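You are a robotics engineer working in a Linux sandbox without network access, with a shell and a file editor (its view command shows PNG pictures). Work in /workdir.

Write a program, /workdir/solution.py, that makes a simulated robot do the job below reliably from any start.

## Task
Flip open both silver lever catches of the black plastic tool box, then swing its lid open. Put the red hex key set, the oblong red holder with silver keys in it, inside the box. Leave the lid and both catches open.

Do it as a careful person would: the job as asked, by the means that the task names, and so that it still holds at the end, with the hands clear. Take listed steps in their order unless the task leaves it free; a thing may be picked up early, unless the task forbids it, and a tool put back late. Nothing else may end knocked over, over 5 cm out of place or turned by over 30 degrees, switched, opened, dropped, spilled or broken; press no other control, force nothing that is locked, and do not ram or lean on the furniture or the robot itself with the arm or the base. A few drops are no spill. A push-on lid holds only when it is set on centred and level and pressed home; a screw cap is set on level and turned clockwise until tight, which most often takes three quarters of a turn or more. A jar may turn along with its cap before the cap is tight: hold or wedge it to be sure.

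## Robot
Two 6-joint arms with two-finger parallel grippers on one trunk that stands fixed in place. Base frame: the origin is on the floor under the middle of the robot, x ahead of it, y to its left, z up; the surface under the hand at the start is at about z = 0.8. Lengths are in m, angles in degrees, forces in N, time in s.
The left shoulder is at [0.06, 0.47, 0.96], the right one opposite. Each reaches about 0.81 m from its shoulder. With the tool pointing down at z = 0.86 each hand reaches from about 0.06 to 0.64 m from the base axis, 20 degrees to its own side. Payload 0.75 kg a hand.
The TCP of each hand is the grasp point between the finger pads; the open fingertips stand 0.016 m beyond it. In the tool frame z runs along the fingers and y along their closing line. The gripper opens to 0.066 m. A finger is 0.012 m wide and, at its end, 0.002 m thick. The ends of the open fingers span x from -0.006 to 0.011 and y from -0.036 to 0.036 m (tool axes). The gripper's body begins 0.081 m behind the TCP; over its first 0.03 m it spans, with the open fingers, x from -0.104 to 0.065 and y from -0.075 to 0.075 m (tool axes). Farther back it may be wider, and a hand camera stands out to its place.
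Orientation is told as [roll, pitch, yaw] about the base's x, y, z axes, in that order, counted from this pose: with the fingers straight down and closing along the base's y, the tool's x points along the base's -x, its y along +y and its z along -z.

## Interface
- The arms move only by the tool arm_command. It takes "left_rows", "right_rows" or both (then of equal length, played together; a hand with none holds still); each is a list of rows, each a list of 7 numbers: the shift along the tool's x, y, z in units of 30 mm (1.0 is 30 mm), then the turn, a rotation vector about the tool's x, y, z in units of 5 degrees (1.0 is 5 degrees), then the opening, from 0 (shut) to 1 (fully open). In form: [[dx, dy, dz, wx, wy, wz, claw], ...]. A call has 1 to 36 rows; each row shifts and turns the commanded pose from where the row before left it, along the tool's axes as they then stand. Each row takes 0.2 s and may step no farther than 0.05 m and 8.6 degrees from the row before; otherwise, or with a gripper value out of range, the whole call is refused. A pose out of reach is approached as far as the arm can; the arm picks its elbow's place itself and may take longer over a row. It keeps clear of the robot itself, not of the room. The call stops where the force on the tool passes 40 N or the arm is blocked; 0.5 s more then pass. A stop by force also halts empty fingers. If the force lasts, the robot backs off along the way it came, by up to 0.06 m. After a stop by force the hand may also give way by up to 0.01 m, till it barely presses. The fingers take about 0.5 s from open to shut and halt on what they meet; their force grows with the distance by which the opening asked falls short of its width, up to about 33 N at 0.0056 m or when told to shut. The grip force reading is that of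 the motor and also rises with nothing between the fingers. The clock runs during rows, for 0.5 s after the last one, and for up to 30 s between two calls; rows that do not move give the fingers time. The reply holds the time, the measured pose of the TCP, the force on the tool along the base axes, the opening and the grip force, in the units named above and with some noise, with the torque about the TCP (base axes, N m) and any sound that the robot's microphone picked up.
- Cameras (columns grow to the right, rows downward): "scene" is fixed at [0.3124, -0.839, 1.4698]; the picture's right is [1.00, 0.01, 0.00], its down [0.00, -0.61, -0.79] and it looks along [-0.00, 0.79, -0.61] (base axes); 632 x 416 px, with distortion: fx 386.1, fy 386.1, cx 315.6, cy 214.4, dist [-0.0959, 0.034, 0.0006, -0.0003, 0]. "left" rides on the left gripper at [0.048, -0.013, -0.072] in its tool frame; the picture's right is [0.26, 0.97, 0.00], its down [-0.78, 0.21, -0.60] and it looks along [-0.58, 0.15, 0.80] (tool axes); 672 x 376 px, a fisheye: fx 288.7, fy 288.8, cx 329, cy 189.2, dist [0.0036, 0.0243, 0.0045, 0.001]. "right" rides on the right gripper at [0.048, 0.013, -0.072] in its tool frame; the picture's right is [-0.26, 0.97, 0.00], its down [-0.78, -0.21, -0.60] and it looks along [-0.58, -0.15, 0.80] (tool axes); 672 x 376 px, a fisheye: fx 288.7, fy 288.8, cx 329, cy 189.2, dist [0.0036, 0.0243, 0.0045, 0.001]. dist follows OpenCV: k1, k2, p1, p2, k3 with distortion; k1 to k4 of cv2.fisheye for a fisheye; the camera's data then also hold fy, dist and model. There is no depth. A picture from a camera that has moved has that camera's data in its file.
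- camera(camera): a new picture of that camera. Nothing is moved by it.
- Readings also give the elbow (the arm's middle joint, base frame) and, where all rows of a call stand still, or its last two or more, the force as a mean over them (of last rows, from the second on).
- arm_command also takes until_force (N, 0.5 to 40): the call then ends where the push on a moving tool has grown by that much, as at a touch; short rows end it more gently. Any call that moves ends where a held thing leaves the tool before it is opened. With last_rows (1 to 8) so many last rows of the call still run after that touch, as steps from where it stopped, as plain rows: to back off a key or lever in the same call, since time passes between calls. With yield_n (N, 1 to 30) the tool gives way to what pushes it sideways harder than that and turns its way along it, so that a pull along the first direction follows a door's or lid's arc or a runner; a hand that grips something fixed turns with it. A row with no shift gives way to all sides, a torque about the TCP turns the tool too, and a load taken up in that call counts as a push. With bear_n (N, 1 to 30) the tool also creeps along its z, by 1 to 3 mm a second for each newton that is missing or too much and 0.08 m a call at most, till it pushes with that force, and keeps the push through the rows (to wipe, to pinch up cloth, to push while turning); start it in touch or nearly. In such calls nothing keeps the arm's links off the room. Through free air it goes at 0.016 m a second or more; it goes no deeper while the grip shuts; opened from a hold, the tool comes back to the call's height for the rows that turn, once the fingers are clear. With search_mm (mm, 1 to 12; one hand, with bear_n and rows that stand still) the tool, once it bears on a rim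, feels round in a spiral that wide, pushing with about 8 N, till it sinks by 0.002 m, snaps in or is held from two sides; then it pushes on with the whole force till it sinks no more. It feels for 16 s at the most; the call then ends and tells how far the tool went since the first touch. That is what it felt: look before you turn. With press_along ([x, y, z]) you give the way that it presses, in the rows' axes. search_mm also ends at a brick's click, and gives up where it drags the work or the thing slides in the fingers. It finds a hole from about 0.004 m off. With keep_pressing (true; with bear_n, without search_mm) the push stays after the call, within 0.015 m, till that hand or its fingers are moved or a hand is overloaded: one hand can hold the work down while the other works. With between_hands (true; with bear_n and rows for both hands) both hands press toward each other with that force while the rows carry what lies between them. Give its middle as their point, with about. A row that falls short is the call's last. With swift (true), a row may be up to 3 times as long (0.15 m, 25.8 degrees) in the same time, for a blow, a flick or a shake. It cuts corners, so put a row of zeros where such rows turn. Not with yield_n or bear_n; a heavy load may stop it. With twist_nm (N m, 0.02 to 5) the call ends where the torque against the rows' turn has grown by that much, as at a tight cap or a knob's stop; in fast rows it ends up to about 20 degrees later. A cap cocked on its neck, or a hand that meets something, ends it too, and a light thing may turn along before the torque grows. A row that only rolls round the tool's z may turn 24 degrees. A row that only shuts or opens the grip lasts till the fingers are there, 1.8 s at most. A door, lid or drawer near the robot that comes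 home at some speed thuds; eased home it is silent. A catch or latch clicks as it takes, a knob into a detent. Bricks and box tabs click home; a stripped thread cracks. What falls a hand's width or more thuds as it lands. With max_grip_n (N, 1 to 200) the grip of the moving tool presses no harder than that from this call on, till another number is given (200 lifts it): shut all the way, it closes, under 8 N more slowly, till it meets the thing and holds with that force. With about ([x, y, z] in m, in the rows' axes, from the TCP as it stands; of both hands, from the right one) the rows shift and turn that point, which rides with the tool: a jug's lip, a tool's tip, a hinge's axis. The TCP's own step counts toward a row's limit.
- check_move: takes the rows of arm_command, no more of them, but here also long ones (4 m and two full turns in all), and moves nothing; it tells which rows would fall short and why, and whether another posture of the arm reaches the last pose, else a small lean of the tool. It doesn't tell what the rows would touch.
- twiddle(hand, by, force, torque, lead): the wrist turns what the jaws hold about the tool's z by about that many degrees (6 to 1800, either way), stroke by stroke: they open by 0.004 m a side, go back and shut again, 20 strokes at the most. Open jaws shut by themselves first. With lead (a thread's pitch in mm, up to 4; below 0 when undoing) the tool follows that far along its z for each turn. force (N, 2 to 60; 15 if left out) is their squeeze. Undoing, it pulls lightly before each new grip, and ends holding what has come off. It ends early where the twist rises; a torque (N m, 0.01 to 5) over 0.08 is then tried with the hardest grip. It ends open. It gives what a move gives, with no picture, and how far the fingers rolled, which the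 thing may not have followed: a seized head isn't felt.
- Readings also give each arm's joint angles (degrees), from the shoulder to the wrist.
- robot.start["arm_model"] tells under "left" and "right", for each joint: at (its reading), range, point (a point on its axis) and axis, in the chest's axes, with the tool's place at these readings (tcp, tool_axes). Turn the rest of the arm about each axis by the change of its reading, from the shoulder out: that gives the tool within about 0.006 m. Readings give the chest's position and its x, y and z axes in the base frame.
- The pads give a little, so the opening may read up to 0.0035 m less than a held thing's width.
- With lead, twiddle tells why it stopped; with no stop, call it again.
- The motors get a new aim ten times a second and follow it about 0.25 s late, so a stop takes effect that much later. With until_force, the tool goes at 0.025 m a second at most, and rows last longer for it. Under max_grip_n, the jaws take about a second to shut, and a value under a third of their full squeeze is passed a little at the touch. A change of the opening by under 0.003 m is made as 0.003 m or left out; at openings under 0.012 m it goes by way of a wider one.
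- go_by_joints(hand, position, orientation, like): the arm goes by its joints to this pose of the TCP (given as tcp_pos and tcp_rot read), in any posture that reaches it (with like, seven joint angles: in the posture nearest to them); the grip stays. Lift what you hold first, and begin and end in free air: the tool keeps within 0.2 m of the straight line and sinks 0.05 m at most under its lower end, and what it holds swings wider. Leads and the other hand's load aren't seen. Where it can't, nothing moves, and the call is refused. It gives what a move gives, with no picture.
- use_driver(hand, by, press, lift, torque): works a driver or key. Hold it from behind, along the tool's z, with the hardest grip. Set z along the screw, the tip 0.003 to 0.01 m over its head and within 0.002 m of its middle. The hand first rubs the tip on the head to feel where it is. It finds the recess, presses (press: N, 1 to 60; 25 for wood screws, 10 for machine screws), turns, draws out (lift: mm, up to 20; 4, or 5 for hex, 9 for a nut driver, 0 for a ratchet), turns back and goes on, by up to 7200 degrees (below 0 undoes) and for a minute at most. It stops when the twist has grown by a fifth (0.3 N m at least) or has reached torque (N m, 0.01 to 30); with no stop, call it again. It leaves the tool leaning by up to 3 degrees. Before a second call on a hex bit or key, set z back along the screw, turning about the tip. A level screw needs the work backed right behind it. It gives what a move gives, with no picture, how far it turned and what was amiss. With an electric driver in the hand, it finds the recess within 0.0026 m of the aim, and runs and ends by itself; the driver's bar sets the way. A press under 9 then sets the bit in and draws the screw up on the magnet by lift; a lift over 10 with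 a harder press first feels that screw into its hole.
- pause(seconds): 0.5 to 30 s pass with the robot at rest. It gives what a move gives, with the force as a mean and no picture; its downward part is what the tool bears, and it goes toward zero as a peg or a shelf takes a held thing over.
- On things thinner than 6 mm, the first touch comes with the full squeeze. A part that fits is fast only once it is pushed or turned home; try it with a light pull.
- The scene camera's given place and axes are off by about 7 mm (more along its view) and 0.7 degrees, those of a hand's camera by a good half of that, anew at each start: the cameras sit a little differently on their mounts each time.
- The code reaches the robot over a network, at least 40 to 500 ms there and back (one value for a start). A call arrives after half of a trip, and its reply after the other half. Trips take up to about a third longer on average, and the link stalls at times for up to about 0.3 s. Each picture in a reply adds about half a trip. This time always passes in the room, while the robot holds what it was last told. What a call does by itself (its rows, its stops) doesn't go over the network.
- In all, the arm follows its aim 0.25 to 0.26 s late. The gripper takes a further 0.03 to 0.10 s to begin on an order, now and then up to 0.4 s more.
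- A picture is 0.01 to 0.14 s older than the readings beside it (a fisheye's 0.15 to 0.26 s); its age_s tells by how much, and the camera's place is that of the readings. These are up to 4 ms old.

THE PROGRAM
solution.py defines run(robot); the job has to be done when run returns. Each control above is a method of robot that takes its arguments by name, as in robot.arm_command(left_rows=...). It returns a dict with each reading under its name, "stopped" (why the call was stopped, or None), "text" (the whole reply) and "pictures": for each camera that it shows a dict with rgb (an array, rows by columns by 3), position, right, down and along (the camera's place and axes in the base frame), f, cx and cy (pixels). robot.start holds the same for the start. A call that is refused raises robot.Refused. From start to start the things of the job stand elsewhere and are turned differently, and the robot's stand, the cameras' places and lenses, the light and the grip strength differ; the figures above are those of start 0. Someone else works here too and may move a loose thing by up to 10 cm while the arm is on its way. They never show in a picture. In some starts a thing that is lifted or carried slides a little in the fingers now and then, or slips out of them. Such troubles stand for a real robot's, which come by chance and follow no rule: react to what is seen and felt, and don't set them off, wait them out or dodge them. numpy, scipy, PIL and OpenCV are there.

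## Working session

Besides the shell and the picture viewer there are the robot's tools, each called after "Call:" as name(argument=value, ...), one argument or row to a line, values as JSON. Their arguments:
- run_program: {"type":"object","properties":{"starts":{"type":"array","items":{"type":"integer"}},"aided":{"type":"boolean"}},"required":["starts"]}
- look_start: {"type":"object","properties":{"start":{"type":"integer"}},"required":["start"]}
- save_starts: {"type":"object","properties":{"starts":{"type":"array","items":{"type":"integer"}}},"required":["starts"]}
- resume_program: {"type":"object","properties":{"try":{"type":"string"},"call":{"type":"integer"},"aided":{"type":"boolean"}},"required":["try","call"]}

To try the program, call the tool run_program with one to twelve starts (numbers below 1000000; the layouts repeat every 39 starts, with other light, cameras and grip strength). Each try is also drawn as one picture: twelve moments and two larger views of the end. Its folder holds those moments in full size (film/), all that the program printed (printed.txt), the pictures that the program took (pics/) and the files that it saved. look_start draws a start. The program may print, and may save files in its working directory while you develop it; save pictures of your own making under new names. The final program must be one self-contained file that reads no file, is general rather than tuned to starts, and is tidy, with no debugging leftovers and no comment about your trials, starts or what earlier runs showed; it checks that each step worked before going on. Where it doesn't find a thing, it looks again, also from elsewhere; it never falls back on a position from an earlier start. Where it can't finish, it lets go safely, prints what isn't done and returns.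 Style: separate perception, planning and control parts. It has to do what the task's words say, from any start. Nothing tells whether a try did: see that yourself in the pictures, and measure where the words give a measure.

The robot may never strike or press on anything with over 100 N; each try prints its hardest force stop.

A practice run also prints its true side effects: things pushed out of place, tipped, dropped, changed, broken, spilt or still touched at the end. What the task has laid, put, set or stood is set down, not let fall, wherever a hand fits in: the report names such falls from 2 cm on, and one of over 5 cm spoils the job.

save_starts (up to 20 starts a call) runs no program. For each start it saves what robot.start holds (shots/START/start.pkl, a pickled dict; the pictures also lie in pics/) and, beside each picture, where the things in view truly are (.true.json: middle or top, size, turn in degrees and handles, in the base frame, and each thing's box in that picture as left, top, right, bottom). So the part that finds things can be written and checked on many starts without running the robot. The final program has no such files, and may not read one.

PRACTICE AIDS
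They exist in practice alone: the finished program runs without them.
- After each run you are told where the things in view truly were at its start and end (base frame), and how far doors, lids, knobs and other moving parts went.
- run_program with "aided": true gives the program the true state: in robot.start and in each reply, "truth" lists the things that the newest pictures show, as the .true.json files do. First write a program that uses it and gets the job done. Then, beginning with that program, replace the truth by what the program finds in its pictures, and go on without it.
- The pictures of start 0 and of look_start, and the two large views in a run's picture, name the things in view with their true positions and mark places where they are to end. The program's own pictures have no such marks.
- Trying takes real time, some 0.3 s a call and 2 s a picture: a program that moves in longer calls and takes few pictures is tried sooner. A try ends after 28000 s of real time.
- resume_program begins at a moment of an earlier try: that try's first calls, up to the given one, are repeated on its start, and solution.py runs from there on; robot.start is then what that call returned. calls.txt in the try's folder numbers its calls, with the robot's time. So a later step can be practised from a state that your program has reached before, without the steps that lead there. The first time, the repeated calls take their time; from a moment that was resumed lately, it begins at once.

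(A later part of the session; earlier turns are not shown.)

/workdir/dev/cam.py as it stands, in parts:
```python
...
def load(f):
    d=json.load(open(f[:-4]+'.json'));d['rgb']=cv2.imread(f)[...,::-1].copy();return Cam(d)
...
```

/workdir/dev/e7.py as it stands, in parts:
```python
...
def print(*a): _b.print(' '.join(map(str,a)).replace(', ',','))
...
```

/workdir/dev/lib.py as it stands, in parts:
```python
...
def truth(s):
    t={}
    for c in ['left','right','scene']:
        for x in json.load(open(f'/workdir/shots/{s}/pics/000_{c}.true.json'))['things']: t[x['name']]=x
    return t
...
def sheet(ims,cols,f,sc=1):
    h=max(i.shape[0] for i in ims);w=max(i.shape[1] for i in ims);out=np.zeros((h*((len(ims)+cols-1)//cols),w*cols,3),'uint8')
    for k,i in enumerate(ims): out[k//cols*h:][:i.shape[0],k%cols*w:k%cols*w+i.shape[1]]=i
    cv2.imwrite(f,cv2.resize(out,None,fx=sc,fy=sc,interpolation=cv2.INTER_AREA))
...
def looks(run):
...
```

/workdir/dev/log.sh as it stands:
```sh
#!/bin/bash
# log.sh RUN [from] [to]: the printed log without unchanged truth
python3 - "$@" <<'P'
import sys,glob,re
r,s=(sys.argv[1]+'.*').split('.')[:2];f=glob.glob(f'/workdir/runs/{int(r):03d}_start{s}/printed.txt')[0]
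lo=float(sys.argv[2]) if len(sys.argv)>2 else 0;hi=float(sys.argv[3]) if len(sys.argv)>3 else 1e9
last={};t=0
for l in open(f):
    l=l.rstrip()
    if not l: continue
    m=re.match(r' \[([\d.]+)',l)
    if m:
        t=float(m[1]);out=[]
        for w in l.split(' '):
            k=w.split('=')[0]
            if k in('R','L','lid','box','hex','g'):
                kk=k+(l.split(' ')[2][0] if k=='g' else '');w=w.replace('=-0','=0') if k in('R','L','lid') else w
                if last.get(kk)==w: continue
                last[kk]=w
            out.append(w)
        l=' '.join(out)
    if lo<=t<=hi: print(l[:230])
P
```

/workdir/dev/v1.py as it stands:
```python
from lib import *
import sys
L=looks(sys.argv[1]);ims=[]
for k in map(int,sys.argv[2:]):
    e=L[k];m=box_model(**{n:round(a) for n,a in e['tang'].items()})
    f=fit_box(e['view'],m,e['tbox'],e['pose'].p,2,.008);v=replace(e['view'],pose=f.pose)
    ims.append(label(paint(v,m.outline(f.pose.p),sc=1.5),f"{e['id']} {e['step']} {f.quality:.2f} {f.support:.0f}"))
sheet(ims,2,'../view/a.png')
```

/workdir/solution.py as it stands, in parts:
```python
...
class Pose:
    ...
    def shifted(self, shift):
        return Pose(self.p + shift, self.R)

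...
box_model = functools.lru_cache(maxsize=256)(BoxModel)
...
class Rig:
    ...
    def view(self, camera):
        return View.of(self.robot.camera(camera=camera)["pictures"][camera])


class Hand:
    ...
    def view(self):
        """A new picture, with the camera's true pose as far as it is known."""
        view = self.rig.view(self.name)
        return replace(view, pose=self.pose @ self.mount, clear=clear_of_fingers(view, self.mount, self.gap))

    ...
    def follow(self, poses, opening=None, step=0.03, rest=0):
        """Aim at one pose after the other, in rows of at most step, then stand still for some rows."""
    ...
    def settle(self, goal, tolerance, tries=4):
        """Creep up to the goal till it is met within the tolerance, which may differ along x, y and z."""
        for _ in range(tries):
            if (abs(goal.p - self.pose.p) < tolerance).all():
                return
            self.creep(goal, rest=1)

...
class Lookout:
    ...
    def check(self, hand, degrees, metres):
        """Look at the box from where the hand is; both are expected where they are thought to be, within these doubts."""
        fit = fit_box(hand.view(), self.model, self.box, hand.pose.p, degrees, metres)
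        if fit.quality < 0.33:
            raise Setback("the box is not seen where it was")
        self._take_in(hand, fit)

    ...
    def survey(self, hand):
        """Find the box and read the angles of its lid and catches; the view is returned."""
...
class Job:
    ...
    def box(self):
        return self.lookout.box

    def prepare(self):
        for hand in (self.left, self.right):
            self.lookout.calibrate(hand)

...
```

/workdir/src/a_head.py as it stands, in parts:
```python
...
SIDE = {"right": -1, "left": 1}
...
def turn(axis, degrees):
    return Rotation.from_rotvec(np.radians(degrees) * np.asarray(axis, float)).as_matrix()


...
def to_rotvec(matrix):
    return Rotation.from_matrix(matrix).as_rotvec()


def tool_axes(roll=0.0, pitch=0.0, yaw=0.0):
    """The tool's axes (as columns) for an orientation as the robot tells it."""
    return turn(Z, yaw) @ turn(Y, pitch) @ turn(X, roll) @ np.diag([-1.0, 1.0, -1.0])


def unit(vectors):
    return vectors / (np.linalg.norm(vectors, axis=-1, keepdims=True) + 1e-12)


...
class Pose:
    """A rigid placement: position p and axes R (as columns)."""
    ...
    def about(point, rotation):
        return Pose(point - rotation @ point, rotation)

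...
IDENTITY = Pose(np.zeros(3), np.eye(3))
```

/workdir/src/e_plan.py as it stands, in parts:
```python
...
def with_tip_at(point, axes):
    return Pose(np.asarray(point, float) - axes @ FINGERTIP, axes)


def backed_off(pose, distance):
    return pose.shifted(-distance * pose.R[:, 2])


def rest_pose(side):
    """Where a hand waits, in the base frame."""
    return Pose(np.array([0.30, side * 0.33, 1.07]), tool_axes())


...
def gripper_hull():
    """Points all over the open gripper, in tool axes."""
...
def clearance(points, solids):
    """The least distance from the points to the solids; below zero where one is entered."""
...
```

```bash
cd /workdir && dev/log.sh 15.3 0 75; echo; dev/log.sh 15.2 70 135
```

```text
 [3.6 l15] p=[358,360,1021] lag=[2,0,-1] F=[-14,3,-6] g=66.0 R=0 L=0 lid=0 box=[450,-50,837],-90 hex=[316,-371,814],-67
mount [1,-3,0] 0.86
 [5.2 l3] p=[302,331,1068] lag=[-2,-1,2] F=[11,-6,6]
 [7.9 r10] p=[359,-360,1020] lag=[1,0,0] F=[-12,-2,-5] g=66.0
mount [-4,-1,3] 0.87
 [9.5 r3] p=[302,-330,1067] lag=[-2,0,3] F=[10,5,7]
 [13.4 r9] p=[276,-150,1001] lag=[1,4,-1] F=[-5,-11,-2]
look 2 _survey r 0.8 216 box [453,-53] 0.6 errz 4 [-0.2,0.1,0.3] tip [-173,-96,190] [0,-18,0]
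survey {'lid': 0,'right': 0,'left': 0} true  R=0 L=0 lid=-0 box=[450,-50,837],-90 hex=[316,-371,814],-67
step: open the right catch
 [17.5 r7] p=[300,-329,1060] lag=[0,-1,6] F=[0,0,-8]
 [20.5 l12] p=[292,48,1004] lag=[0,-3,-4] F=[-6,16,-5]
look 3 _survey l 0.73 216 box [461,-44] 0.6 errz 5 [-3.6,3.1,4.9] tip [-163,93,194] [-4,-15,6]
survey {'lid': 0,'right': 0,'left': 0} true  R=0 L=0 lid=-0 box=[450,-50,837],-90 hex=[316,-371,814],-67
 [23.4 r1] p=[300,-330,1062] lag=[0,0,4] F=[4,3,-1]
 [27.4 l17] p=[438,29,1005] lag=[0,-2,-8] F=[2,0,7]
look 4 hold_box l 0.61 66 box [449,-54] 0.2 errz 13 [-5.2,3.1,4.9] tip [-6,73,207] [-28,38,73]
 [29.2 l4] p=[442,-21,941] lag=[1,-2,-4] F=[-10,14,0]
 [30.5 l3] p=[450,-34,932] lag=[0,-2,-5] F=[-14,17,-1]
 [32.1 l3] p=[449,-36,930] lag=[1,-1,-4] F=[-10,10,-1] g=12.9 box=[454,-51,837],-90
 [33.0 l1] p=[449,-36,930] lag=[0,0,0] F=[4,-5,3]
 [34.2 l3] p=[451,-38,929] lag=[-2,3,-20] F=[5,-3,13] g=13.3 box=[456,-52,837],-90
 [35.2 l2] p=[451,-39,928] lag=[-2,3,-28] F=[2,0,16] box=[456,-53,837],-90
 [36.3 l2] p=[452,-40,926] lag=[-3,4,-34] F=[1,0,17]
 [37.3 l2] p=[453,-41,925] lag=[-4,5,-41] F=[1,2,21] box=[457,-53,837],-90
 [38.4 l2] p=[456,-41,916] lag=[-7,5,-40] F=[6,-3,19] g=10.5 box=[456,-53,837],-89
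 [39.5 l2] p=[456,-42,916] lag=[-7,6,-48] F=[1,2,23] g=10.4 box=[457,-54,837],-89
 [40.3 l1] p=[456,-42,916] lag=[-4,6,-48] F=[-15,15,20]
 [42.9 r10] p=[336,-152,928] lag=[1,2,-2] F=[-6,-12,-1]
look 5 pinch_catch r 0.73 163 box [460,-57] 1.3 errz 2 [-0.0,-0.1,0.3] tip [-121,-92,115] [0,-18,-1]
 [45.2 r6] p=[374,-153,900] lag=[2,2,-2] F=[-8,-8,1]
look 6 pinch_catch r 0.66 109 box [460,-57] 1.1 errz 3 [-0.1,0.2,0.3] tip [-84,-94,87] [0,-18,0]
 [46.9 r3] p=[383,-153,887] lag=[3,1,-2] F=[-9,-9,1]
 [48.3 r3] p=[384,-153,887] lag=[2,1,-1] F=[-5,-3,6] g=35.7
 [49.8 r4] p=[378,-154,884] lag=[-11,1,-1] F=[18,13,1] g=35.5 box=[455,-56,837],-90
 [51.2 r1] p=[362,-156,872] lag=[0,1,8] F=[-1,-1,-1] g=0.0 box=[455,-56,837],-89
setback: stopped in row 1 (right hand): the held thing left the tool; the commanded pose is now the measured one
 [52.0 r1] p=[362,-156,872] lag=[0,0,0] F=[-2,-1,-2]
 [53.5 r3] p=[362,-157,872] lag=[0,1,0] F=[-4,-7,-2] g=13.9
 [55.7 r8] p=[342,-158,987] lag=[0,2,10] F=[1,0,-9]
 [57.8 r7] p=[300,-329,1061] lag=[0,-1,6] F=[0,1,-8] g=66.0
 [58.6 l1] p=[454,-45,916] lag=[0,0,0] F=[-4,3,0] g=10.0
 [60.3 l3] p=[457,-44,918] lag=[-2,0,-2] F=[-2,4,-1] g=23.8 box=[454,-57,837],-90
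 [62.1 l6] p=[443,-16,968] lag=[1,-1,19] F=[1,0,-8] g=24.1
 [65.6 l14] p=[301,327,1055] lag=[-1,3,2] F=[10,-8,4] g=65.6
 [68.0 r9] p=[302,-164,999] lag=[0,3,-2] F=[-6,-11,-2]
look 7 _survey r 0.77 226 box [457,-60] 1.0 errz 4 [-0.2,-0.0,0.3] tip [-152,-101,188] [0,-18,0]
survey {'lid': 0,'right': 0,'left': 0} true  R=0 L=0 lid=-0 box=[454,-57,837],-90 hex=[316,-371,814],-67
step: open the right catch
 [71.9 r7] p=[300,-329,1060] lag=[0,-1,6] F=[0,1,-8]

 [72.3 l14] p=[302,327,1056] lag=[-2,3,4] F=[11,-9,4] g=65.8
 [74.8 r9] p=[262,-165,1003] lag=[1,4,-2] F=[-4,-11,-3]
look 7 _survey r 0.71 182 box [428,-61] 1.6 errz 0 [4.2,5.9,-5.2] tip [-163,-100,188] [-1,-17,2]
survey {'lid': 0,'right': 80,'left': 0} true  R=80 L=0 lid=-0 box=[412,-61,837],-89 hex=[387,-392,814],-79
step: open the left catch
 [77.3 l1] p=[301,329,1056] lag=[-1,1,4] F=[9,-7,2]
 [81.6 r18] p=[408,-134,1007] lag=[-1,2,-6] F=[2,0,6]
look 8 hold_box r 0.48 49 box [410,-53] 1.8 errz -2 [4.1,3.7,-5.1] tip [1,-71,194] [30,36,-72]
 [83.4 r4] p=[402,-87,955] lag=[2,3,-1] F=[-10,-10,2]
 [84.7 r3] p=[410,-71,945] lag=[2,2,0] F=[-10,-11,1]
 [86.5 r3] p=[410,-70,943] lag=[3,1,2] F=[-4,-5,1] g=9.5 box=[423,-60,837],-88
 [87.4 r1] p=[410,-70,943] lag=[0,0,0] F=[-5,-5,0]
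 [88.6 r3] p=[412,-66,943] lag=[-2,-4,-22] F=[0,-2,17] box=[426,-58,837],-88
 [89.7 r2] p=[413,-64,942] lag=[-4,-6,-29] F=[0,-1,21] box=[427,-56,837],-88
 [90.7 r2] p=[414,-62,942] lag=[-5,-8,-37] F=[-2,-4,25] box=[429,-54,837],-88
 [91.6 r1] p=[414,-62,942] lag=[-2,-8,-37] F=[-12,-11,24]
 [95.0 l14] p=[295,41,924] lag=[0,-2,-4] F=[-6,18,-2]
look 9 pinch_catch l 0.6 140 box [437,-52] 1.5 errz 2 [-2.4,1.7,5.6] tip [-135,96,111] [0,-20,1]
 [97.5 l7] p=[344,40,899] lag=[3,-1,-4] F=[-9,16,0]
look 10 pinch_catch l 0.57 98 box [434,-52] 1.1 errz 1 [-2.2,2.4,5.7] tip [-84,94,86] [0,-17,0]
 [99.2 l3] p=[355,40,890] lag=[3,1,-6] F=[-7,9,2]
 [100.7 l3] p=[356,40,890] lag=[2,0,-6] F=[-5,6,4] g=35.7 box=[430,-54,837],-88
 [102.3 l4] p=[354,40,890] lag=[-15,-1,-5] F=[20,-25,5] box=[429,-54,837],-88
 [103.2 l1] p=[352,41,890] lag=[-17,-1,-6] F=[19,-23,5] box=[428,-53,837],-88
 [104.2 l2] p=[349,43,890] lag=[-20,-2,-7] F=[22,-22,4] g=36.0 box=[426,-51,837],-88
 [105.3 l2] p=[344,45,890] lag=[-22,-2,-9] F=[24,-24,3] box=[422,-48,837],-87
 [106.1 r1] p=[408,-56,941] lag=[9,-14,-36] F=[-19,-8,21]
 [107.8 l2] p=[314,44,878] lag=[-1,1,1] F=[1,-5,1] g=0.0 box=[424,-48,837],-87
setback: stopped in row 2 (left hand): the held thing left the tool; the commanded pose is now the measured one
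 [108.7 r1] p=[410,-56,940] lag=[0,0,0] F=[-1,1,0]
 [109.9 r3] p=[410,-56,940] lag=[0,0,0] F=[0,2,1] g=23.4
 [111.6 r5] p=[397,-84,989] lag=[2,1,13] F=[-1,1,-8]
 [114.8 r13] p=[301,-328,1071] lag=[-1,-2,1] F=[11,7,5] g=65.5
 [115.7 l1] p=[314,44,877] lag=[0,0,0] F=[2,-7,2]
 [117.1 l3] p=[314,44,878] lag=[0,0,0] F=[-1,6,-1] g=14.0
 [119.4 l8] p=[293,45,983] lag=[-1,-1,16] F=[0,1,-10]
 [122.0 l10] p=[301,328,1064] lag=[-1,2,5] F=[7,-5,-1] g=66.1
 [124.5 r9] p=[275,-160,1005] lag=[2,4,-3] F=[-4,-12,-3]
look 11 _survey r 0.68 186 box [439,-48] 2.8 errz 0 [4.4,5.8,-5.1] tip [-165,-103,190] [0,-16,-2]
survey {'lid': 0,'right': 80,'left': 0} true  R=80 L=0 lid=-0 box=[424,-48,837],-87 hex=[387,-392,814],-79
step: open the left catch
 [126.8 l1] p=[301,330,1065] lag=[-1,0,4] F=[5,-4,-2]
 [131.1 r18] p=[421,-121,1010] lag=[-1,1,-9] F=[2,0,6]
look 12 hold_box r 0.43 44 box [422,-40] 2.9 errz -6 [3.4,3.6,-5.1] tip [0,-71,193] [30,35,-72]
 [132.9 r4] p=[415,-75,960] lag=[2,4,-5] F=[-10,-10,1]
 [134.2 r3] p=[424,-59,949] lag=[2,3,-5] F=[-10,-11,1]
```

```bash
cd /workdir/dev && python3 - <<'E'
from lib import *
t=truth(0)
for k in('right tool box catch','tool box lid','tool box','hex key set'): print(t[k])
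E
cd ..; dev/log.sh 15.4 90 150 | cut -c1-120; grep -h "mount" runs/015*/printed.txt
```

```text
{'name': 'right tool box catch', 'centre': [0.378, -0.145, 0.865], 'handles': [[0.38, -0.145, 0.885]], 'moves': 'turns', 'axis': [0.0, -1.0, 0.0], 'pivot': [0.383, -0.145, 0.841], 'now': 0.0, 'shut_open': [0.0, 80.0], 'box': [343, 224, 350, 249]}
{'name': 'tool box lid', 'centre': [0.448, -0.05, 0.9], 'handles': [[0.38, -0.05, 0.876]], 'moves': 'turns', 'axis': [0.0, 1.0, 0.0], 'pivot': [0.514, -0.05, 0.87], 'now': -0.0, 'shut_open': [0.0, 105.0], 'box': [342, 163, 409, 256]}
{'name': 'tool box', 'centre': [0.45, -0.05, 0.837], 'size': [0.34, 0.137, 0.074], 'yaw': -90.0, 'tilt': 0, 'foot_top_z': [0.8, 0.874], 'box': [343, 176, 407, 277]}
{'name': 'hex key set', 'centre': [0.427, -0.404, 0.814], 'size': [0.105, 0.036, 0.028], 'yaw': 84.0, 'tilt': 0, 'foot_top_z': [0.8, 0.828], 'box': [365, 315, 386, 370]}
 [90.3 r4] p=[399,-92,946] lag=[3,2,0] F=[-9,-9,1]
 [91.8 r3] p=[409,-78,936] lag=[3,3,1] F=[-9,-10,1]
 [93.6 r3] p=[409,-76,934] lag=[3,1,2] F=[-12,-10,2] g=12.6 box=[411,-55,837],-90
 [94.8 r1] p=[409,-76,934] lag=[0,0,0] F=[3,-1,4]
 [96.3 r3] p=[412,-73,934] lag=[-3,-4,-21] F=[0,-3,18] g=12.9 box=[414,-51,837],-90
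 [97.6 r2] p=[414,-71,933] lag=[-5,-5,-28] F=[0,-3,20] box=[415,-50,837],-90
 [98.9 r2] p=[415,-70,932] lag=[-6,-6,-35] F=[-1,-6,23] box=[416,-48,837],-91
 [99.9 r1] p=[415,-70,932] lag=[-3,-6,-35] F=[-15,-13,20]
 [103.7 l14] p=[299,41,919] lag=[-2,-3,5] F=[-7,18,-3]
look 9 pinch_catch l 0.56 110 box [425,-42] -0.4 errz 2 [-1.0,0.3,-0.3] tip [-122,83,106] [2,-17,0]
 [106.5 l6] p=[337,49,908] lag=[-1,1,-3] F=[2,-4,6]
look 10 pinch_catch l 0.55 94 box [423,-43] -0.5 errz 2 [-0.9,0.6,-0.3] tip [-83,92,94] [0,-18,0]
 [108.6 l3] p=[346,53,888] lag=[0,0,-3] F=[2,-6,6]
 [110.2 l3] p=[347,53,888] lag=[-1,1,-3] F=[3,-9,9] g=35.5 box=[416,-47,837],-91
 [111.7 l3] p=[345,54,888] lag=[-16,-1,-4] F=[18,-23,7]
 [112.8 l1] p=[342,55,888] lag=[-17,-1,-4] F=[20,-24,7] box=[414,-45,837],-90
 [114.1 l2] p=[337,57,887] lag=[-19,-2,-6] F=[21,-24,8] box=[410,-43,837],-90
 [115.3 r1] p=[410,-64,928] lag=[6,-12,-32] F=[-17,-9,18] g=12.2
 [116.6 l2] p=[331,58,887] lag=[-21,-1,-8] F=[21,-25,7] g=35.2 box=[405,-40,837],-89
 [117.6 r1] p=[408,-62,922] lag=[12,-14,-26] F=[-24,-12,17] g=9.6
 [118.9 l2] p=[326,59,887] lag=[-22,-1,-13] F=[19,-17,8] box=[403,-37,837],-88
 [119.9 r1] p=[407,-58,922] lag=[17,-18,-26] F=[-28,-11,18] box=[403,-36,837],-88
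 [121.1 l2] p=[318,61,885] lag=[-21,-1,-14] F=[8,6,11] g=33.7 box=[402,-35,837],-87
 [122.4 l2] p=[298,60,872] lag=[-6,1,-11] F=[-1,3,-1] g=0.0 box=[414,-41,837],-89
setback: stopped in row 1 (left hand): the held thing left the tool; the commanded pose is now the measured one
 [123.5 r1] p=[417,-64,922] lag=[0,0,0] F=[6,4,3]
 [125.7 r3] p=[418,-64,925] lag=[-1,1,-3] F=[-2,-3,0] g=23.7 box=[409,-42,837],-89
 [127.8 r6] p=[405,-91,979] lag=[2,0,13] F=[-1,1,-9] box=[405,-50,837],-89
 [131.6 r14] p=[302,-329,1060] lag=[-2,-1,3] F=[11,5,3] g=65.9
 [132.7 l1] p=[299,59,872] lag=[0,0,0] F=[-1,-1,-1]
 [134.4 l3] p=[299,60,872] lag=[0,0,0] F=[1,-5,0] g=14.1
 [136.7 l7] p=[271,62,987] lag=[0,-3,11] F=[1,2,-8]
 [139.5 l10] p=[300,329,1061] lag=[0,1,7] F=[-1,0,-10] g=65.9
 [142.1 r9] p=[262,-145,995] lag=[1,4,-2] F=[-1,-6,1]
look 11 _survey r 0.68 193 box [409,-50] 1.0 errz 4 [-0.8,1.7,1.1] tip [-144,-93,184] [-1,-17,-2]
survey {'lid': 0,'right': 80,'left': 0} true  R=80 L=0 lid=-0 box=[405,-50,837],-89 hex=[379,-465,814],4
step: open the left catch
 [145.0 l1] p=[301,330,1063] lag=[-1,0,5] F=[1,-2,-5]
 [149.4 r18] p=[389,-123,1006] lag=[-1,1,-9] F=[2,0,7]
look 12 hold_box r 0.58 62 box [406,-55] 0.0 errz 6 [-1.0,-0.0,1.1] tip [-12,-58,201] [30,36,-71]
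mount [-3,2,2] 0.91
mount [1,4,3] 0.78
mount [-3,-1,0] 0.87
mount [3,4,-5] 0.83
mount [1,-3,0] 0.86
mount [-4,-1,3] 0.87
mount [-4,5,2] 0.9
mount [1,0,-1] 0.87
```

```bash
cd /workdir/dev && cat >> lib.py <<'E'
def cmds(run):
    r,s=(str(run)+'.*').split('.')[:2];return pickle.load(open(glob.glob(f'/workdir/runs/{int(r):03d}_start{s}/cmds.pkl')[0],'rb'))
E
python3 - <<'E'
from lib import *
C,M=cmds('15.2')
print(M['left'])
print(C[5]['r'].keys())
E
```

```text
{'at': [61.71, 31.34, 0.0, 34.52, -0.03, 114.98, 61.63], 'range': [[-175.0, 175.0], [-104.0, 70.0], [0.0, 0.0], [2.0, 178.0], [-175.0, 175.0], [-105.0, 126.0], [-175.0, 175.0]], 'point': [[0.06, 0.47, -0.0481], [0.06, 0.47, 0.0], [0.06, 0.47, 0.0], [0.1581, 0.2878, 0.2253], [0.2446, 0.1271, 0.3071], [0.2878, 0.0468, 0.3479], [0.2871, 0.0481, 0.2432]], 'axis': [[0.0, 0.0, -1.0], [0.8805, 0.474, 0.0], [0.0, 0.0, 0.0], [0.8805, 0.474, 0.0], [-0.4325, 0.8035, -0.4089], [0.8804, 0.4741, 0.0004], [0.0065, -0.0131, 0.9999]], 'slides': [False, False, False, False, False, False, False], 'tcp': [0.2866, 0.0494, 0.1482], 'tool_axes': [[-1.0, 0.0004, 0.0058], [0.0005, 0.9999, 0.0131], [-0.0057, 0.0131, -0.9999]]}
dict_keys(['stopped', 'time', 'left_tcp_pos', 'left_tcp_rot', 'left_contact_force', 'left_ft_torque', 'left_finger_gap', 'left_finger_force', 'left_joint angles', 'left_elbow', 'right_tcp_pos', 'right_tcp_rot', 'right_contact_force', 'right_ft_torque', 'right_finger_gap', 'right_finger_force', 'right_joint angles', 'right_elbow', 'chest position', 'chest axes', 'left_mean force', 'right_mean force', "left joints allow a turn about the tool's z of", "right joints allow a turn about the tool's z of"])
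```

```bash
cd /workdir/dev && cat > arm.py <<'E'
from lib import *
JI=[0,1,3,4,5,6]
def fk(m,q):
    T=IDENTITY;ax=[];pt=[]
    for i in JI:
        a=T.R@unit(np.array(m['axis'][i]));p=T(np.array(m['point'][i]));ax.append(a);pt.append(p)
        T=Pose.about(p,turn(a,q[i]-m['at'][i]))@T
    t=T(np.array(m['tcp']))
    J=np.array([np.r_[np.cross(a,t-p),a] for a,p in zip(ax,pt)]).T
    return t+[0,0,.96],J
def rows(run):
    C,M=cmds(run);out=[];prev={}
    for c in C:
        h=c['hand'];r=c['r'];q=np.array(r[h+'_joint angles']);t,J=fk(M[h],q)
        aim=Pose(*c['aim']);now=Pose(np.array(r[h+'_tcp_pos']),tool_axes(*r[h+'_tcp_rot']))
        d=np.r_[aim.p-now.p,to_rotvec(aim.R@now.R.T)];dq=np.linalg.solve(J,d)
        w=np.r_[r[h+'_contact_force'],r[h+'_ft_torque']];tau=-J.T@w
        out.append(dict(h=h,t=r['time'],dq=dq,tau=tau,J=J,w=w,move=(q-prev.get(h,q))[JI],by=c['by'],stopped=r['stopped'],fkerr=t-now.p,truth=c['truth']));prev[h]=q
    return out
if __name__=='__main__':
  for run in('15.1','15.2','15.3','15.4'):
    R=rows(run)
    for h in SIDE:
        Q=[r for r in R if r['h']==h and not r['stopped']]
        dq=np.array([r['dq'] for r in Q]);tau=np.array([r['tau'] for r in Q])
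        K=(dq*tau).sum(0)/(dq*dq).sum(0)
        free=[r for r in Q if not any(b in('hold_box','swing_catch','let_go_of_box') for b in r['by'])]
        fr=[np.median([r['tau'][i]*np.sign(r['move'][i]) for r in free if abs(r['move'][i])>2]) for i in range(6)]
        print(run,h,'K',K.round(),'res',(tau-K*dq).std(0).round(2),'fric',np.round(fr,2))
E
python3 arm.py
```

```text
15.1 right K [ 94. 197. 275.  22. 121.   4.] res [0.73 2.01 2.09 0.63 1.41 0.06] fric [ 0.15 -0.06  3.96 -0.03  2.61  0.02]
15.1 left K [171. 191. 254.  23.  87.   2.] res [0.96 2.6  2.79 0.39 2.24 0.05] fric [ 0.34 -0.15  4.11  0.3   3.05  0.03]
15.2 right K [ 96. 184. 303.  33. 148.  -2.] res [0.8  2.01 1.82 0.65 1.58 0.09] fric [ 0.24 -0.09  4.04  0.    2.56 -0.  ]
15.2 left K [116. 178. 326.  41. 120.   1.] res [1.   2.7  2.32 0.67 2.28 0.06] fric [ 0.2  -0.42  4.54  0.03  3.17  0.  ]
15.3 right K [ 97.   6. 324.  99. 177.  -4.] res [0.47 1.46 2.11 0.52 1.83 0.06] fric [ 0.18 -0.67  3.18  0.15  2.39  0.01]
15.3 left K [151. 217. 306.  16.  76.   4.] res [0.81 2.53 2.37 0.45 1.99 0.05] fric [ 0.48 -0.06  3.89  0.01  1.16 -0.  ]
15.4 right K [146. 182. 257.   3. 119.   5.] res [0.89 1.81 1.72 0.5  1.46 0.11] fric [ 0.21 -0.1   2.39 -0.03  2.19  0.01]
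15.4 left K [106. 178. 381.  49.  95.   2.] res [0.75 2.75 1.99 1.21 2.16 0.1 ] fric [0.47 1.82 3.8  0.05 0.19 0.01]
```

```bash
cd /workdir; dev/log.sh 15.2 36 58 | cut -c1-120; echo; dev/log.sh 15.4 45 66 | cut -c1-120; echo; dev/log.sh 15.3 90 112 | cut -c1-120; echo;  dev/log.sh 15.2 140 160 | cut -c1-120
```

```text
 [36.4 l2] p=[407,-38,932] lag=[-4,6,-36] F=[2,0,20] box=[408,-56,837],-89
 [37.4 l2] p=[408,-40,932] lag=[-5,7,-44] F=[0,3,23] box=[409,-57,837],-89
 [38.3 l1] p=[408,-40,932] lag=[-2,8,-44] F=[-11,13,20]
 [41.1 r11] p=[294,-152,928] lag=[0,3,-2] F=[-4,-11,0]
look 5 pinch_catch r 0.73 164 box [420,-51] 3.0 errz -2 [4.4,5.4,-5.1] tip [-125,-94,112] [0,-19,-2]
 [43.6 r7] p=[336,-149,904] lag=[2,1,-2] F=[-8,-10,0]
look 6 pinch_catch r 0.67 121 box [418,-52] 3.3 errz -1 [5.0,4.6,-5.1] tip [-82,-92,87] [0,-19,-1]
 [45.4 r3] p=[346,-151,892] lag=[2,1,-2] F=[-8,-10,1]
 [46.8 r3] p=[346,-151,891] lag=[1,1,-2] F=[-4,-4,4] g=35.7
 [48.3 r4] p=[341,-150,892] lag=[-11,-1,-5] F=[19,16,2] box=[406,-60,837],-89
 [49.4 r2] p=[335,-151,893] lag=[-14,-1,-6] F=[21,17,4] box=[402,-62,837],-90
 [50.3 l1] p=[401,-46,929] lag=[9,14,-42] F=[-16,13,18] box=[401,-63,837],-90
 [51.3 r2] p=[319,-150,889] lag=[-8,-2,-5] F=[11,12,3] R=18 box=[399,-64,837],-90
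 [52.2 l1] p=[399,-48,928] lag=[15,16,-41] F=[-20,15,18] R=21 box=[399,-65,837],-91
 [53.5 r3] p=[306,-143,885] lag=[-2,-8,-11] F=[2,10,10] g=35.3 R=35 box=[400,-66,837],-90
 [54.3 l1] p=[401,-49,928] lag=[17,18,-40] F=[-21,11,17] g=12.6 R=36 box=[401,-66,837],-90
 [55.6 r3] p=[302,-138,874] lag=[-2,-5,-10] F=[-1,1,9] g=35.0 R=54 box=[405,-65,837],-89
 [56.6 r2] p=[303,-136,864] lag=[0,-1,-9] F=[-6,-12,12] g=35.7 R=71 box=[408,-63,837],-89
 [57.7 r2] p=[307,-134,858] lag=[0,-2,-11] F=[-9,-13,16] g=35.3 R=80 box=[412,-60,837],-89

 [45.0 r11] p=[288,-149,925] lag=[1,3,0] F=[-4,-11,1] box=[407,-56,837],-90
look 5 pinch_catch r 0.67 153 box [410,-55] 0.7 errz 3 [-0.9,1.6,1.1] tip [-117,-93,112] [-1,-18,-1]
 [47.8 r6] p=[323,-150,899] lag=[2,3,0] F=[-8,-11,1]
look 6 pinch_catch r 0.64 111 box [409,-56] 0.6 errz 3 [-0.8,1.8,1.1] tip [-83,-94,87] [-1,-18,0]
 [50.0 r3] p=[333,-151,888] lag=[2,2,-2] F=[-5,-8,2]
 [51.7 r3] p=[333,-151,888] lag=[1,2,-1] F=[-8,-12,2] g=35.5
 [53.3 r4] p=[325,-150,886] lag=[-9,-1,-3] F=[11,9,6] g=35.9 R=9
 [54.6 r2] p=[315,-150,882] lag=[-6,0,-4] F=[5,2,4] g=35.5 R=22
 [56.2 r3] p=[305,-149,874] lag=[-5,-1,-6] F=[3,-1,8] R=35
 [57.5 r2] p=[300,-149,867] lag=[-4,0,-8] F=[-4,-4,14] R=46
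 [58.8 r2] p=[297,-149,861] lag=[-3,0,-9] F=[-4,-4,15] R=57
 [60.0 r2] p=[296,-149,852] lag=[-1,0,-7] F=[-6,-5,11] R=69 box=[408,-56,837],-90
 [61.3 r2] p=[296,-148,844] lag=[0,0,-7] F=[-9,-4,13] R=80 box=[409,-55,837],-90
 [62.3 r1] p=[296,-148,844] lag=[0,0,0] F=[-1,-1,3]
 [64.0 r3] p=[297,-148,845] lag=[0,0,-1] F=[-1,0,2] g=55.5

 [92.3 r10] p=[342,-162,928] lag=[0,2,-3] F=[-7,-11,-2]
look 9 pinch_catch r 0.69 158 box [465,-64] 1.4 errz 2 [-0.0,-0.2,0.3] tip [-120,-95,115] [1,-18,-1]
 [94.7 r6] p=[378,-159,900] lag=[2,1,-3] F=[-9,-9,1]
look 10 pinch_catch r 0.66 111 box [465,-64] 1.3 errz 3 [-0.1,0.2,0.3] tip [-84,-93,88] [0,-18,0]
 [96.5 r3] p=[390,-160,886] lag=[1,0,-3] F=[-10,-9,0]
 [97.9 r3] p=[391,-160,886] lag=[0,0,-3] F=[-6,-5,3] g=35.5
 [99.2 r3] p=[385,-162,885] lag=[-11,2,-1] F=[18,12,-1] box=[459,-63,837],-90
 [100.0 r1] p=[380,-163,884] lag=[-11,1,-2] F=[18,14,0] g=35.7 box=[457,-65,837],-90
 [100.8 l1] p=[458,-58,916] lag=[2,12,-45] F=[-20,18,17] g=10.4
 [101.7 r1] p=[377,-165,884] lag=[-13,2,-4] F=[20,14,1] g=35.5 box=[455,-68,837],-91
 [102.5 l1] p=[456,-61,916] lag=[8,15,-45] F=[-23,19,17] box=[455,-69,837],-91
 [103.6 r2] p=[369,-167,882] lag=[-12,2,-4] F=[18,10,0] box=[454,-71,837],-92
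 [104.6 l1] p=[457,-62,915] lag=[11,16,-44] F=[-7,9,0] box=[456,-70,837],-92
setback: stopped in row 1 (right hand): the held thing left the tool; the commanded pose is now the measured one
 [105.5 r1] p=[359,-165,877] lag=[0,0,0] F=[2,4,0] g=0.0
 [107.7 r3] p=[358,-165,877] lag=[0,0,0] F=[0,-1,-1] g=13.9
 [110.0 r8] p=[336,-166,987] lag=[0,1,10] F=[2,-1,-8]
 [112.0 r7] p=[300,-329,1061] lag=[0,-1,6] F=[1,1,-7] g=65.6

 [140.8 r3] p=[424,-52,949] lag=[0,0,0] F=[0,1,0] g=14.0
 [142.5 r5] p=[412,-80,991] lag=[1,0,15] F=[-1,2,-8]
 [145.7 r13] p=[303,-328,1075] lag=[-3,-2,1] F=[11,6,4] g=66.1
 [148.2 r9] p=[267,-151,1008] lag=[1,3,-2] F=[-4,-8,-1]
look 13 _survey r 0.68 166 box [456,-43] 2.5 errz 1 [4.3,6.1,-5.1] tip [-189,-99,194] [1,-16,0]
survey {'lid': 0,'right': 80,'left': 0} true  R=80 L=0 lid=-0 box=[442,-44,837],-88 hex=[387,-392,814],-79
step: open the left catch
 [150.6 l1] p=[300,330,1066] lag=[0,0,2] F=[2,1,-2]
 [154.9 r18] p=[437,-118,1008] lag=[0,2,-7] F=[0,0,6]
look 14 hold_box r 0.42 40 box [439,-36] 3.3 errz -8 [2.0,4.1,-5.1] tip [-2,-71,188] [29,34,-73]
 [156.9 r4] p=[435,-71,963] lag=[1,4,-4] F=[-10,-9,1]
 [158.1 r3] p=[440,-56,951] lag=[1,3,-3] F=[-11,-11,1]
 [159.8 r3] p=[440,-54,952] lag=[2,1,-4] F=[-12,-9,0] g=0.0 box=[449,-42,837],-89
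setback: the handle is not between the fingers
```

```bash
cd /workdir && cat >> src/e_plan.py <<'E'


def wedge_pose(side, back=0.0, dip=38, slant=19, z=0.060):
    """The shut fingertips in the gap behind a catch, come in from the box's end; or so far back from there."""
    along = turn(X, side * dip) @ turn(Z, side * slant) @ (-side * Y)
    closing = turn(X, side * dip) @ turn(Z, side * slant) @ (side * X)
    axes = np.stack([np.cross(closing, along), closing, along], 1)
    return backed_off(with_tip_at([-0.0665, side * 0.106, z], axes), back)
E
cat > dev/x1.py <<'E'

def _run(robot):
    job=Job(robot);job.prepare();lk=job.lookout
    lk.survey(job.right)
    for hand in(job.right,job.left):
        if hand.name=='left': lk.survey(hand)
        s=hand.side
        hand.follow([lk.box@wedge_pose(s,.09).shifted([-.02,0,.08]),lk.box@wedge_pose(s,.07).shifted([-.01,0,0])],1,rest=2)
        try: lk.check(hand,2,.008)
        except Setback as e: print(e)
        hand.follow([],0,rest=4)
        hand.view()
        hand.settle(lk.box@wedge_pose(s,.03),.002)
        try: lk.check(hand,2,.005)
        except Setback as e: print(e)
        hand.follow([lk.box@wedge_pose(s,.09).shifted([-.02,0,.08]),rest_pose(s)],1)
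E
cat > dev/mx.sh <<'E'
#!/bin/bash
cd /workdir; cat src/[a-g]_*.py dev/dbg.py dev/$1.py > solution.py; python3 -c "import ast;ast.parse(open('solution.py').read())"
E
chmod +x dev/mx.sh; dev/mx.sh x1; cd dev; python3 -c "
from lib import *
for s in(-1,1):
    P=wedge_pose(s);print(P.R.round(2),P.p, clearance(P(gripper_hull()[28:]),box_model().solids),P(gripper_hull())[:,2].min(),P([.048,-s*.013,-.072]))
"
```

```text
[[ 0.   -0.95  0.33]
 [-0.62  0.26  0.75]
 [-0.79 -0.2  -0.58]] [-0.07170909 -0.11792126  0.06931391] 0.022195774838340128 0.04668052201092114 [-0.10744174 -0.19778352  0.07079627]
[[ 0.    0.95  0.33]
 [ 0.62  0.26 -0.75]
 [-0.79  0.2  -0.58]] [-0.07170909  0.11792126  0.06931391] 0.022195774838340135 0.04668052201092114 [-0.10744174  0.19778352  0.07079627]
```

Call:
run_program(
  starts=[3],
  aided=true,
)

```text
start 3: the program ran to its end; ended at 51 s after 27 calls; force stops 0; side effects: none; picture: runs/016_start3/film.png
truly, at the start (base frame, m): left tool box catch middle [0.378, 0.045, 0.865], turned to 0.0 degrees (shut 0.0, open 80.0); right tool box catch middle [0.378, -0.145, 0.865], turned to 0.0 degrees (shut 0.0, open 80.0); tool box lid middle [0.448, -0.05, 0.9], turned to -0.0 degrees (shut 0.0, open 105.0); hex key set middle [0.316, -0.371, 0.814], turned -67.0 degrees; tool box middle [0.45, -0.05, 0.837], turned -90.0 degrees
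truly, at the end (base frame, m): left tool box catch middle [0.408, 0.049, 0.865], turned to 0.0 degrees (shut 0.0, open 80.0); right tool box catch middle [0.401, -0.141, 0.865], turned to 0.0 degrees (shut 0.0, open 80.0); tool box lid middle [0.475, -0.049, 0.9], turned to -0.0 degrees (shut 0.0, open 105.0); hex key set middle [0.316, -0.371, 0.814], turned -67.0 degrees; tool box middle [0.476, -0.049, 0.837], turned -92.0 degrees; shop rag middle [0.625, 0.452, 0.801], its own corners [[0.521, 0.494, 0.801], [0.522, 0.494, 0.803], [0.721, 0.503, 0.802], [0.72, 0.506, 0.801]], 52% lying open
truly, parts that move: left tool box catch turns from 0 (shut) to 80 (open) degrees: 0 at the start, 0 to 0 on the way, 0 at the end; right tool box catch turns from 0 (shut) to 80 (open) degrees: 0 at the start, 0 to 0 on the way, 0 at the end; tool box lid turns from 0 (shut) to 105 (open) degrees: -0 at the start, -0 to -0 on the way, -0 at the end; kitchen scale tare button slides from 0 (shut) to 2 (open) mm: -0 at the start, -0 to -0 on the way, -0 at the end
```

```bash
cd /workdir; dev/log.sh 16 12; rm -f view/a.png; cd dev; python3 v1.py 16 3 4 5 7 8 9
```

```text
 [13.6 r9] p=[276,-151,1001] lag=[1,4,-1] F=[-4,-11,-2]
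look 2 _survey r 0.8 217 box [453,-53] 0.6 errz 4 [-0.2,0.0,0.3] tip [-173,-96,190] [0,-18,0]
survey {'lid': 0,'right': 0,'left': 0} true  R=0 L=0 lid=-0 box=[450,-50,837],-90 hex=[316,-371,814],-67
 [20.2 r19] p=[353,-225,911] lag=[-2,1,-5] F=[1,1,6]
look 3 _run r 0.48 134 box [451,-45] 1.2 errz -1 [-0.2,-0.2,0.3] tip [-96,-166,101] [-21,-53,91]
 [22.6 r4] p=[351,-224,910] lag=[-1,-1,-4] F=[1,0,5] g=0.0
 [24.6 r6] p=[370,-188,886] lag=[1,0,-3] F=[-8,-7,3]
 [25.7 r2] p=[372,-186,887] lag=[2,0,-2] F=[-9,-6,2]
look 5 _run r 0.39 53 box [452,-44] 1.4 errz -1 [0.8,-0.9,0.3] tip [-78,-128,77] [-21,-53,91]
 [30.6 r19] p=[298,-330,1071] lag=[3,0,0] F=[-9,-3,-8] g=65.8 box=[460,-50,837],-87
 [33.7 l12] p=[288,55,1004] lag=[1,-3,-4] F=[-5,16,-6]
look 6 _survey l 0.74 214 box [466,-51] 1.4 errz 5 [-3.4,3.1,2.6] tip [-171,110,194] [-4,-15,4]
survey {'lid': 0,'right': 0,'left': 0} true  R=0 L=0 lid=-0 box=[460,-50,837],-87 hex=[316,-371,814],-67
 [40.3 l19] p=[359,115,912] lag=[-1,1,-7] F=[-3,-1,6]
the box is not seen where it was
 [42.6 l4] p=[359,116,912] lag=[-1,1,-7] F=[0,-2,4] g=0.0
 [44.5 l5] p=[378,89,879] lag=[1,-2,-4] F=[-9,8,7] box=[462,-51,837],-87
 [45.6 l2] p=[380,85,882] lag=[2,0,-5] F=[-10,9,3] box=[463,-51,837],-88
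the box is not seen where it was
 [50.5 l19] p=[298,331,1065] lag=[2,-1,0] F=[-9,5,-7] g=66.0 box=[476,-49,837],-92
```

View /workdir/view/a.png

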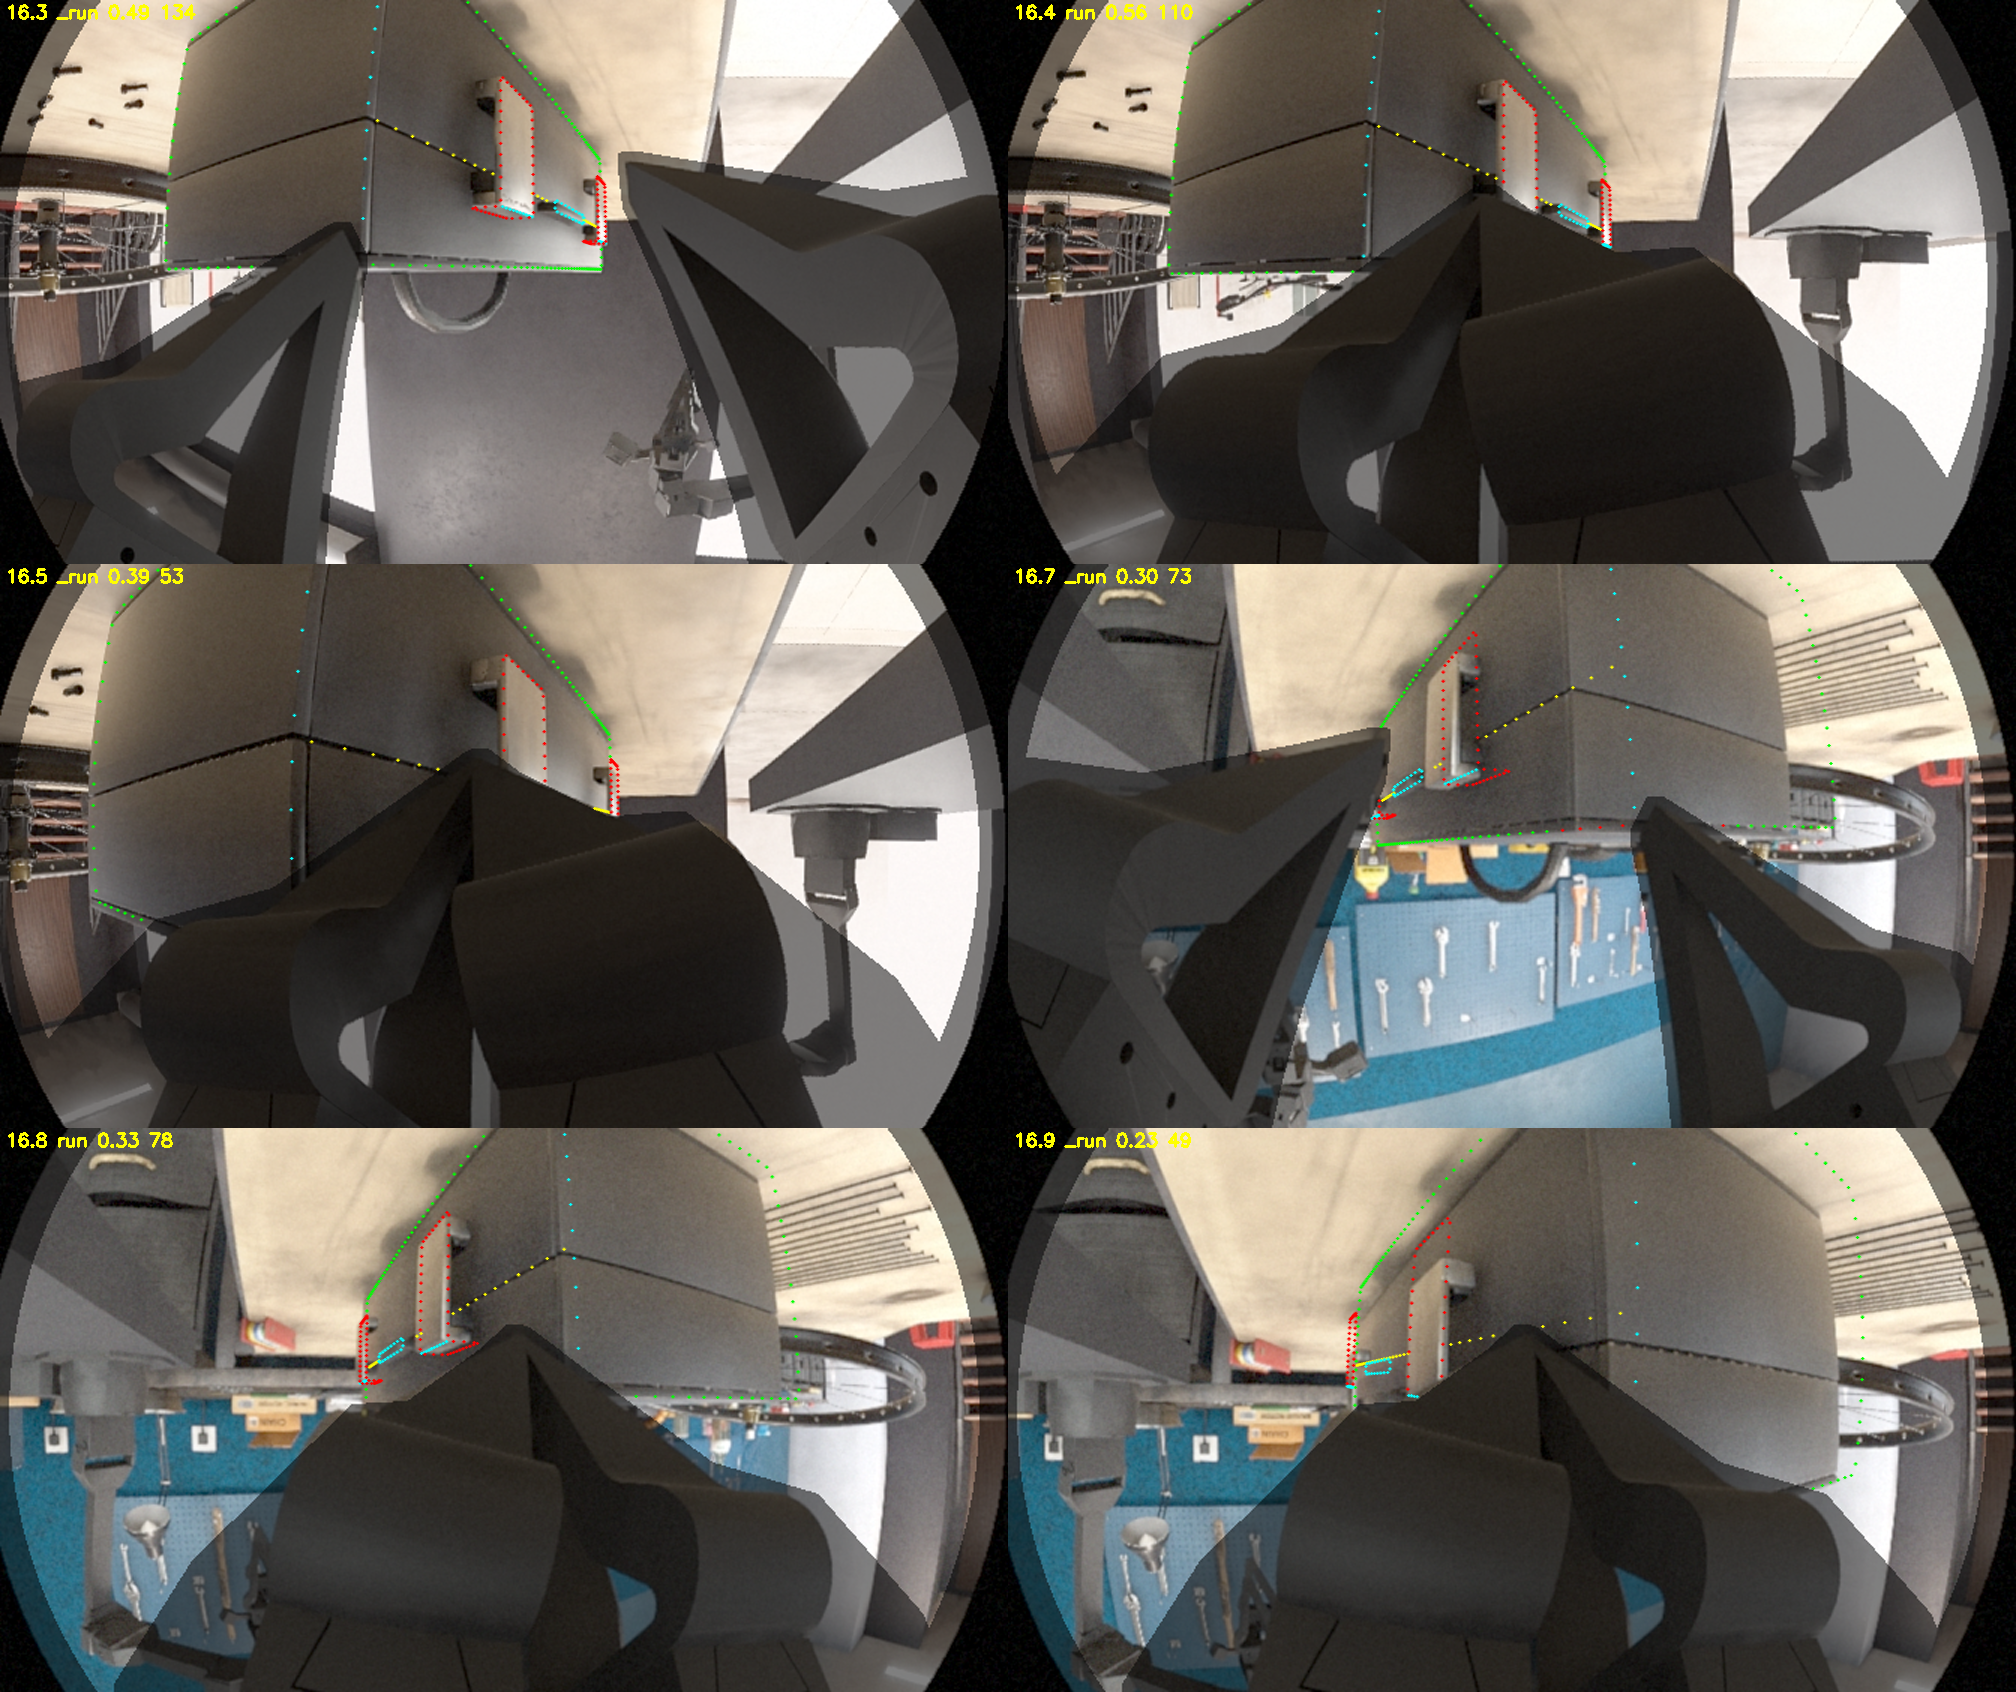

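```bash
cd /workdir/dev && cat > v3.py <<'E'
from lib import *
L=looks(16);ims=[]
for k,(cx,cy) in((3,(340,100)),(5,(335,100)),(7,(300,105)),(9,(295,130))):
    e=L[k];im=(255*(e['view'].rgb[...,::-1]/255.)**.5).astype('uint8')
    ims.append(cv2.resize(im[cy-65:cy+65,cx-50:cx+50],None,fx=5,fy=5,interpolation=cv2.INTER_CUBIC)[::-1,::-1].copy())
sheet(ims,4,'../view/a.png')
E
rm -f ../view/a.png; python3 v3.py
```

```text
(no output)
```

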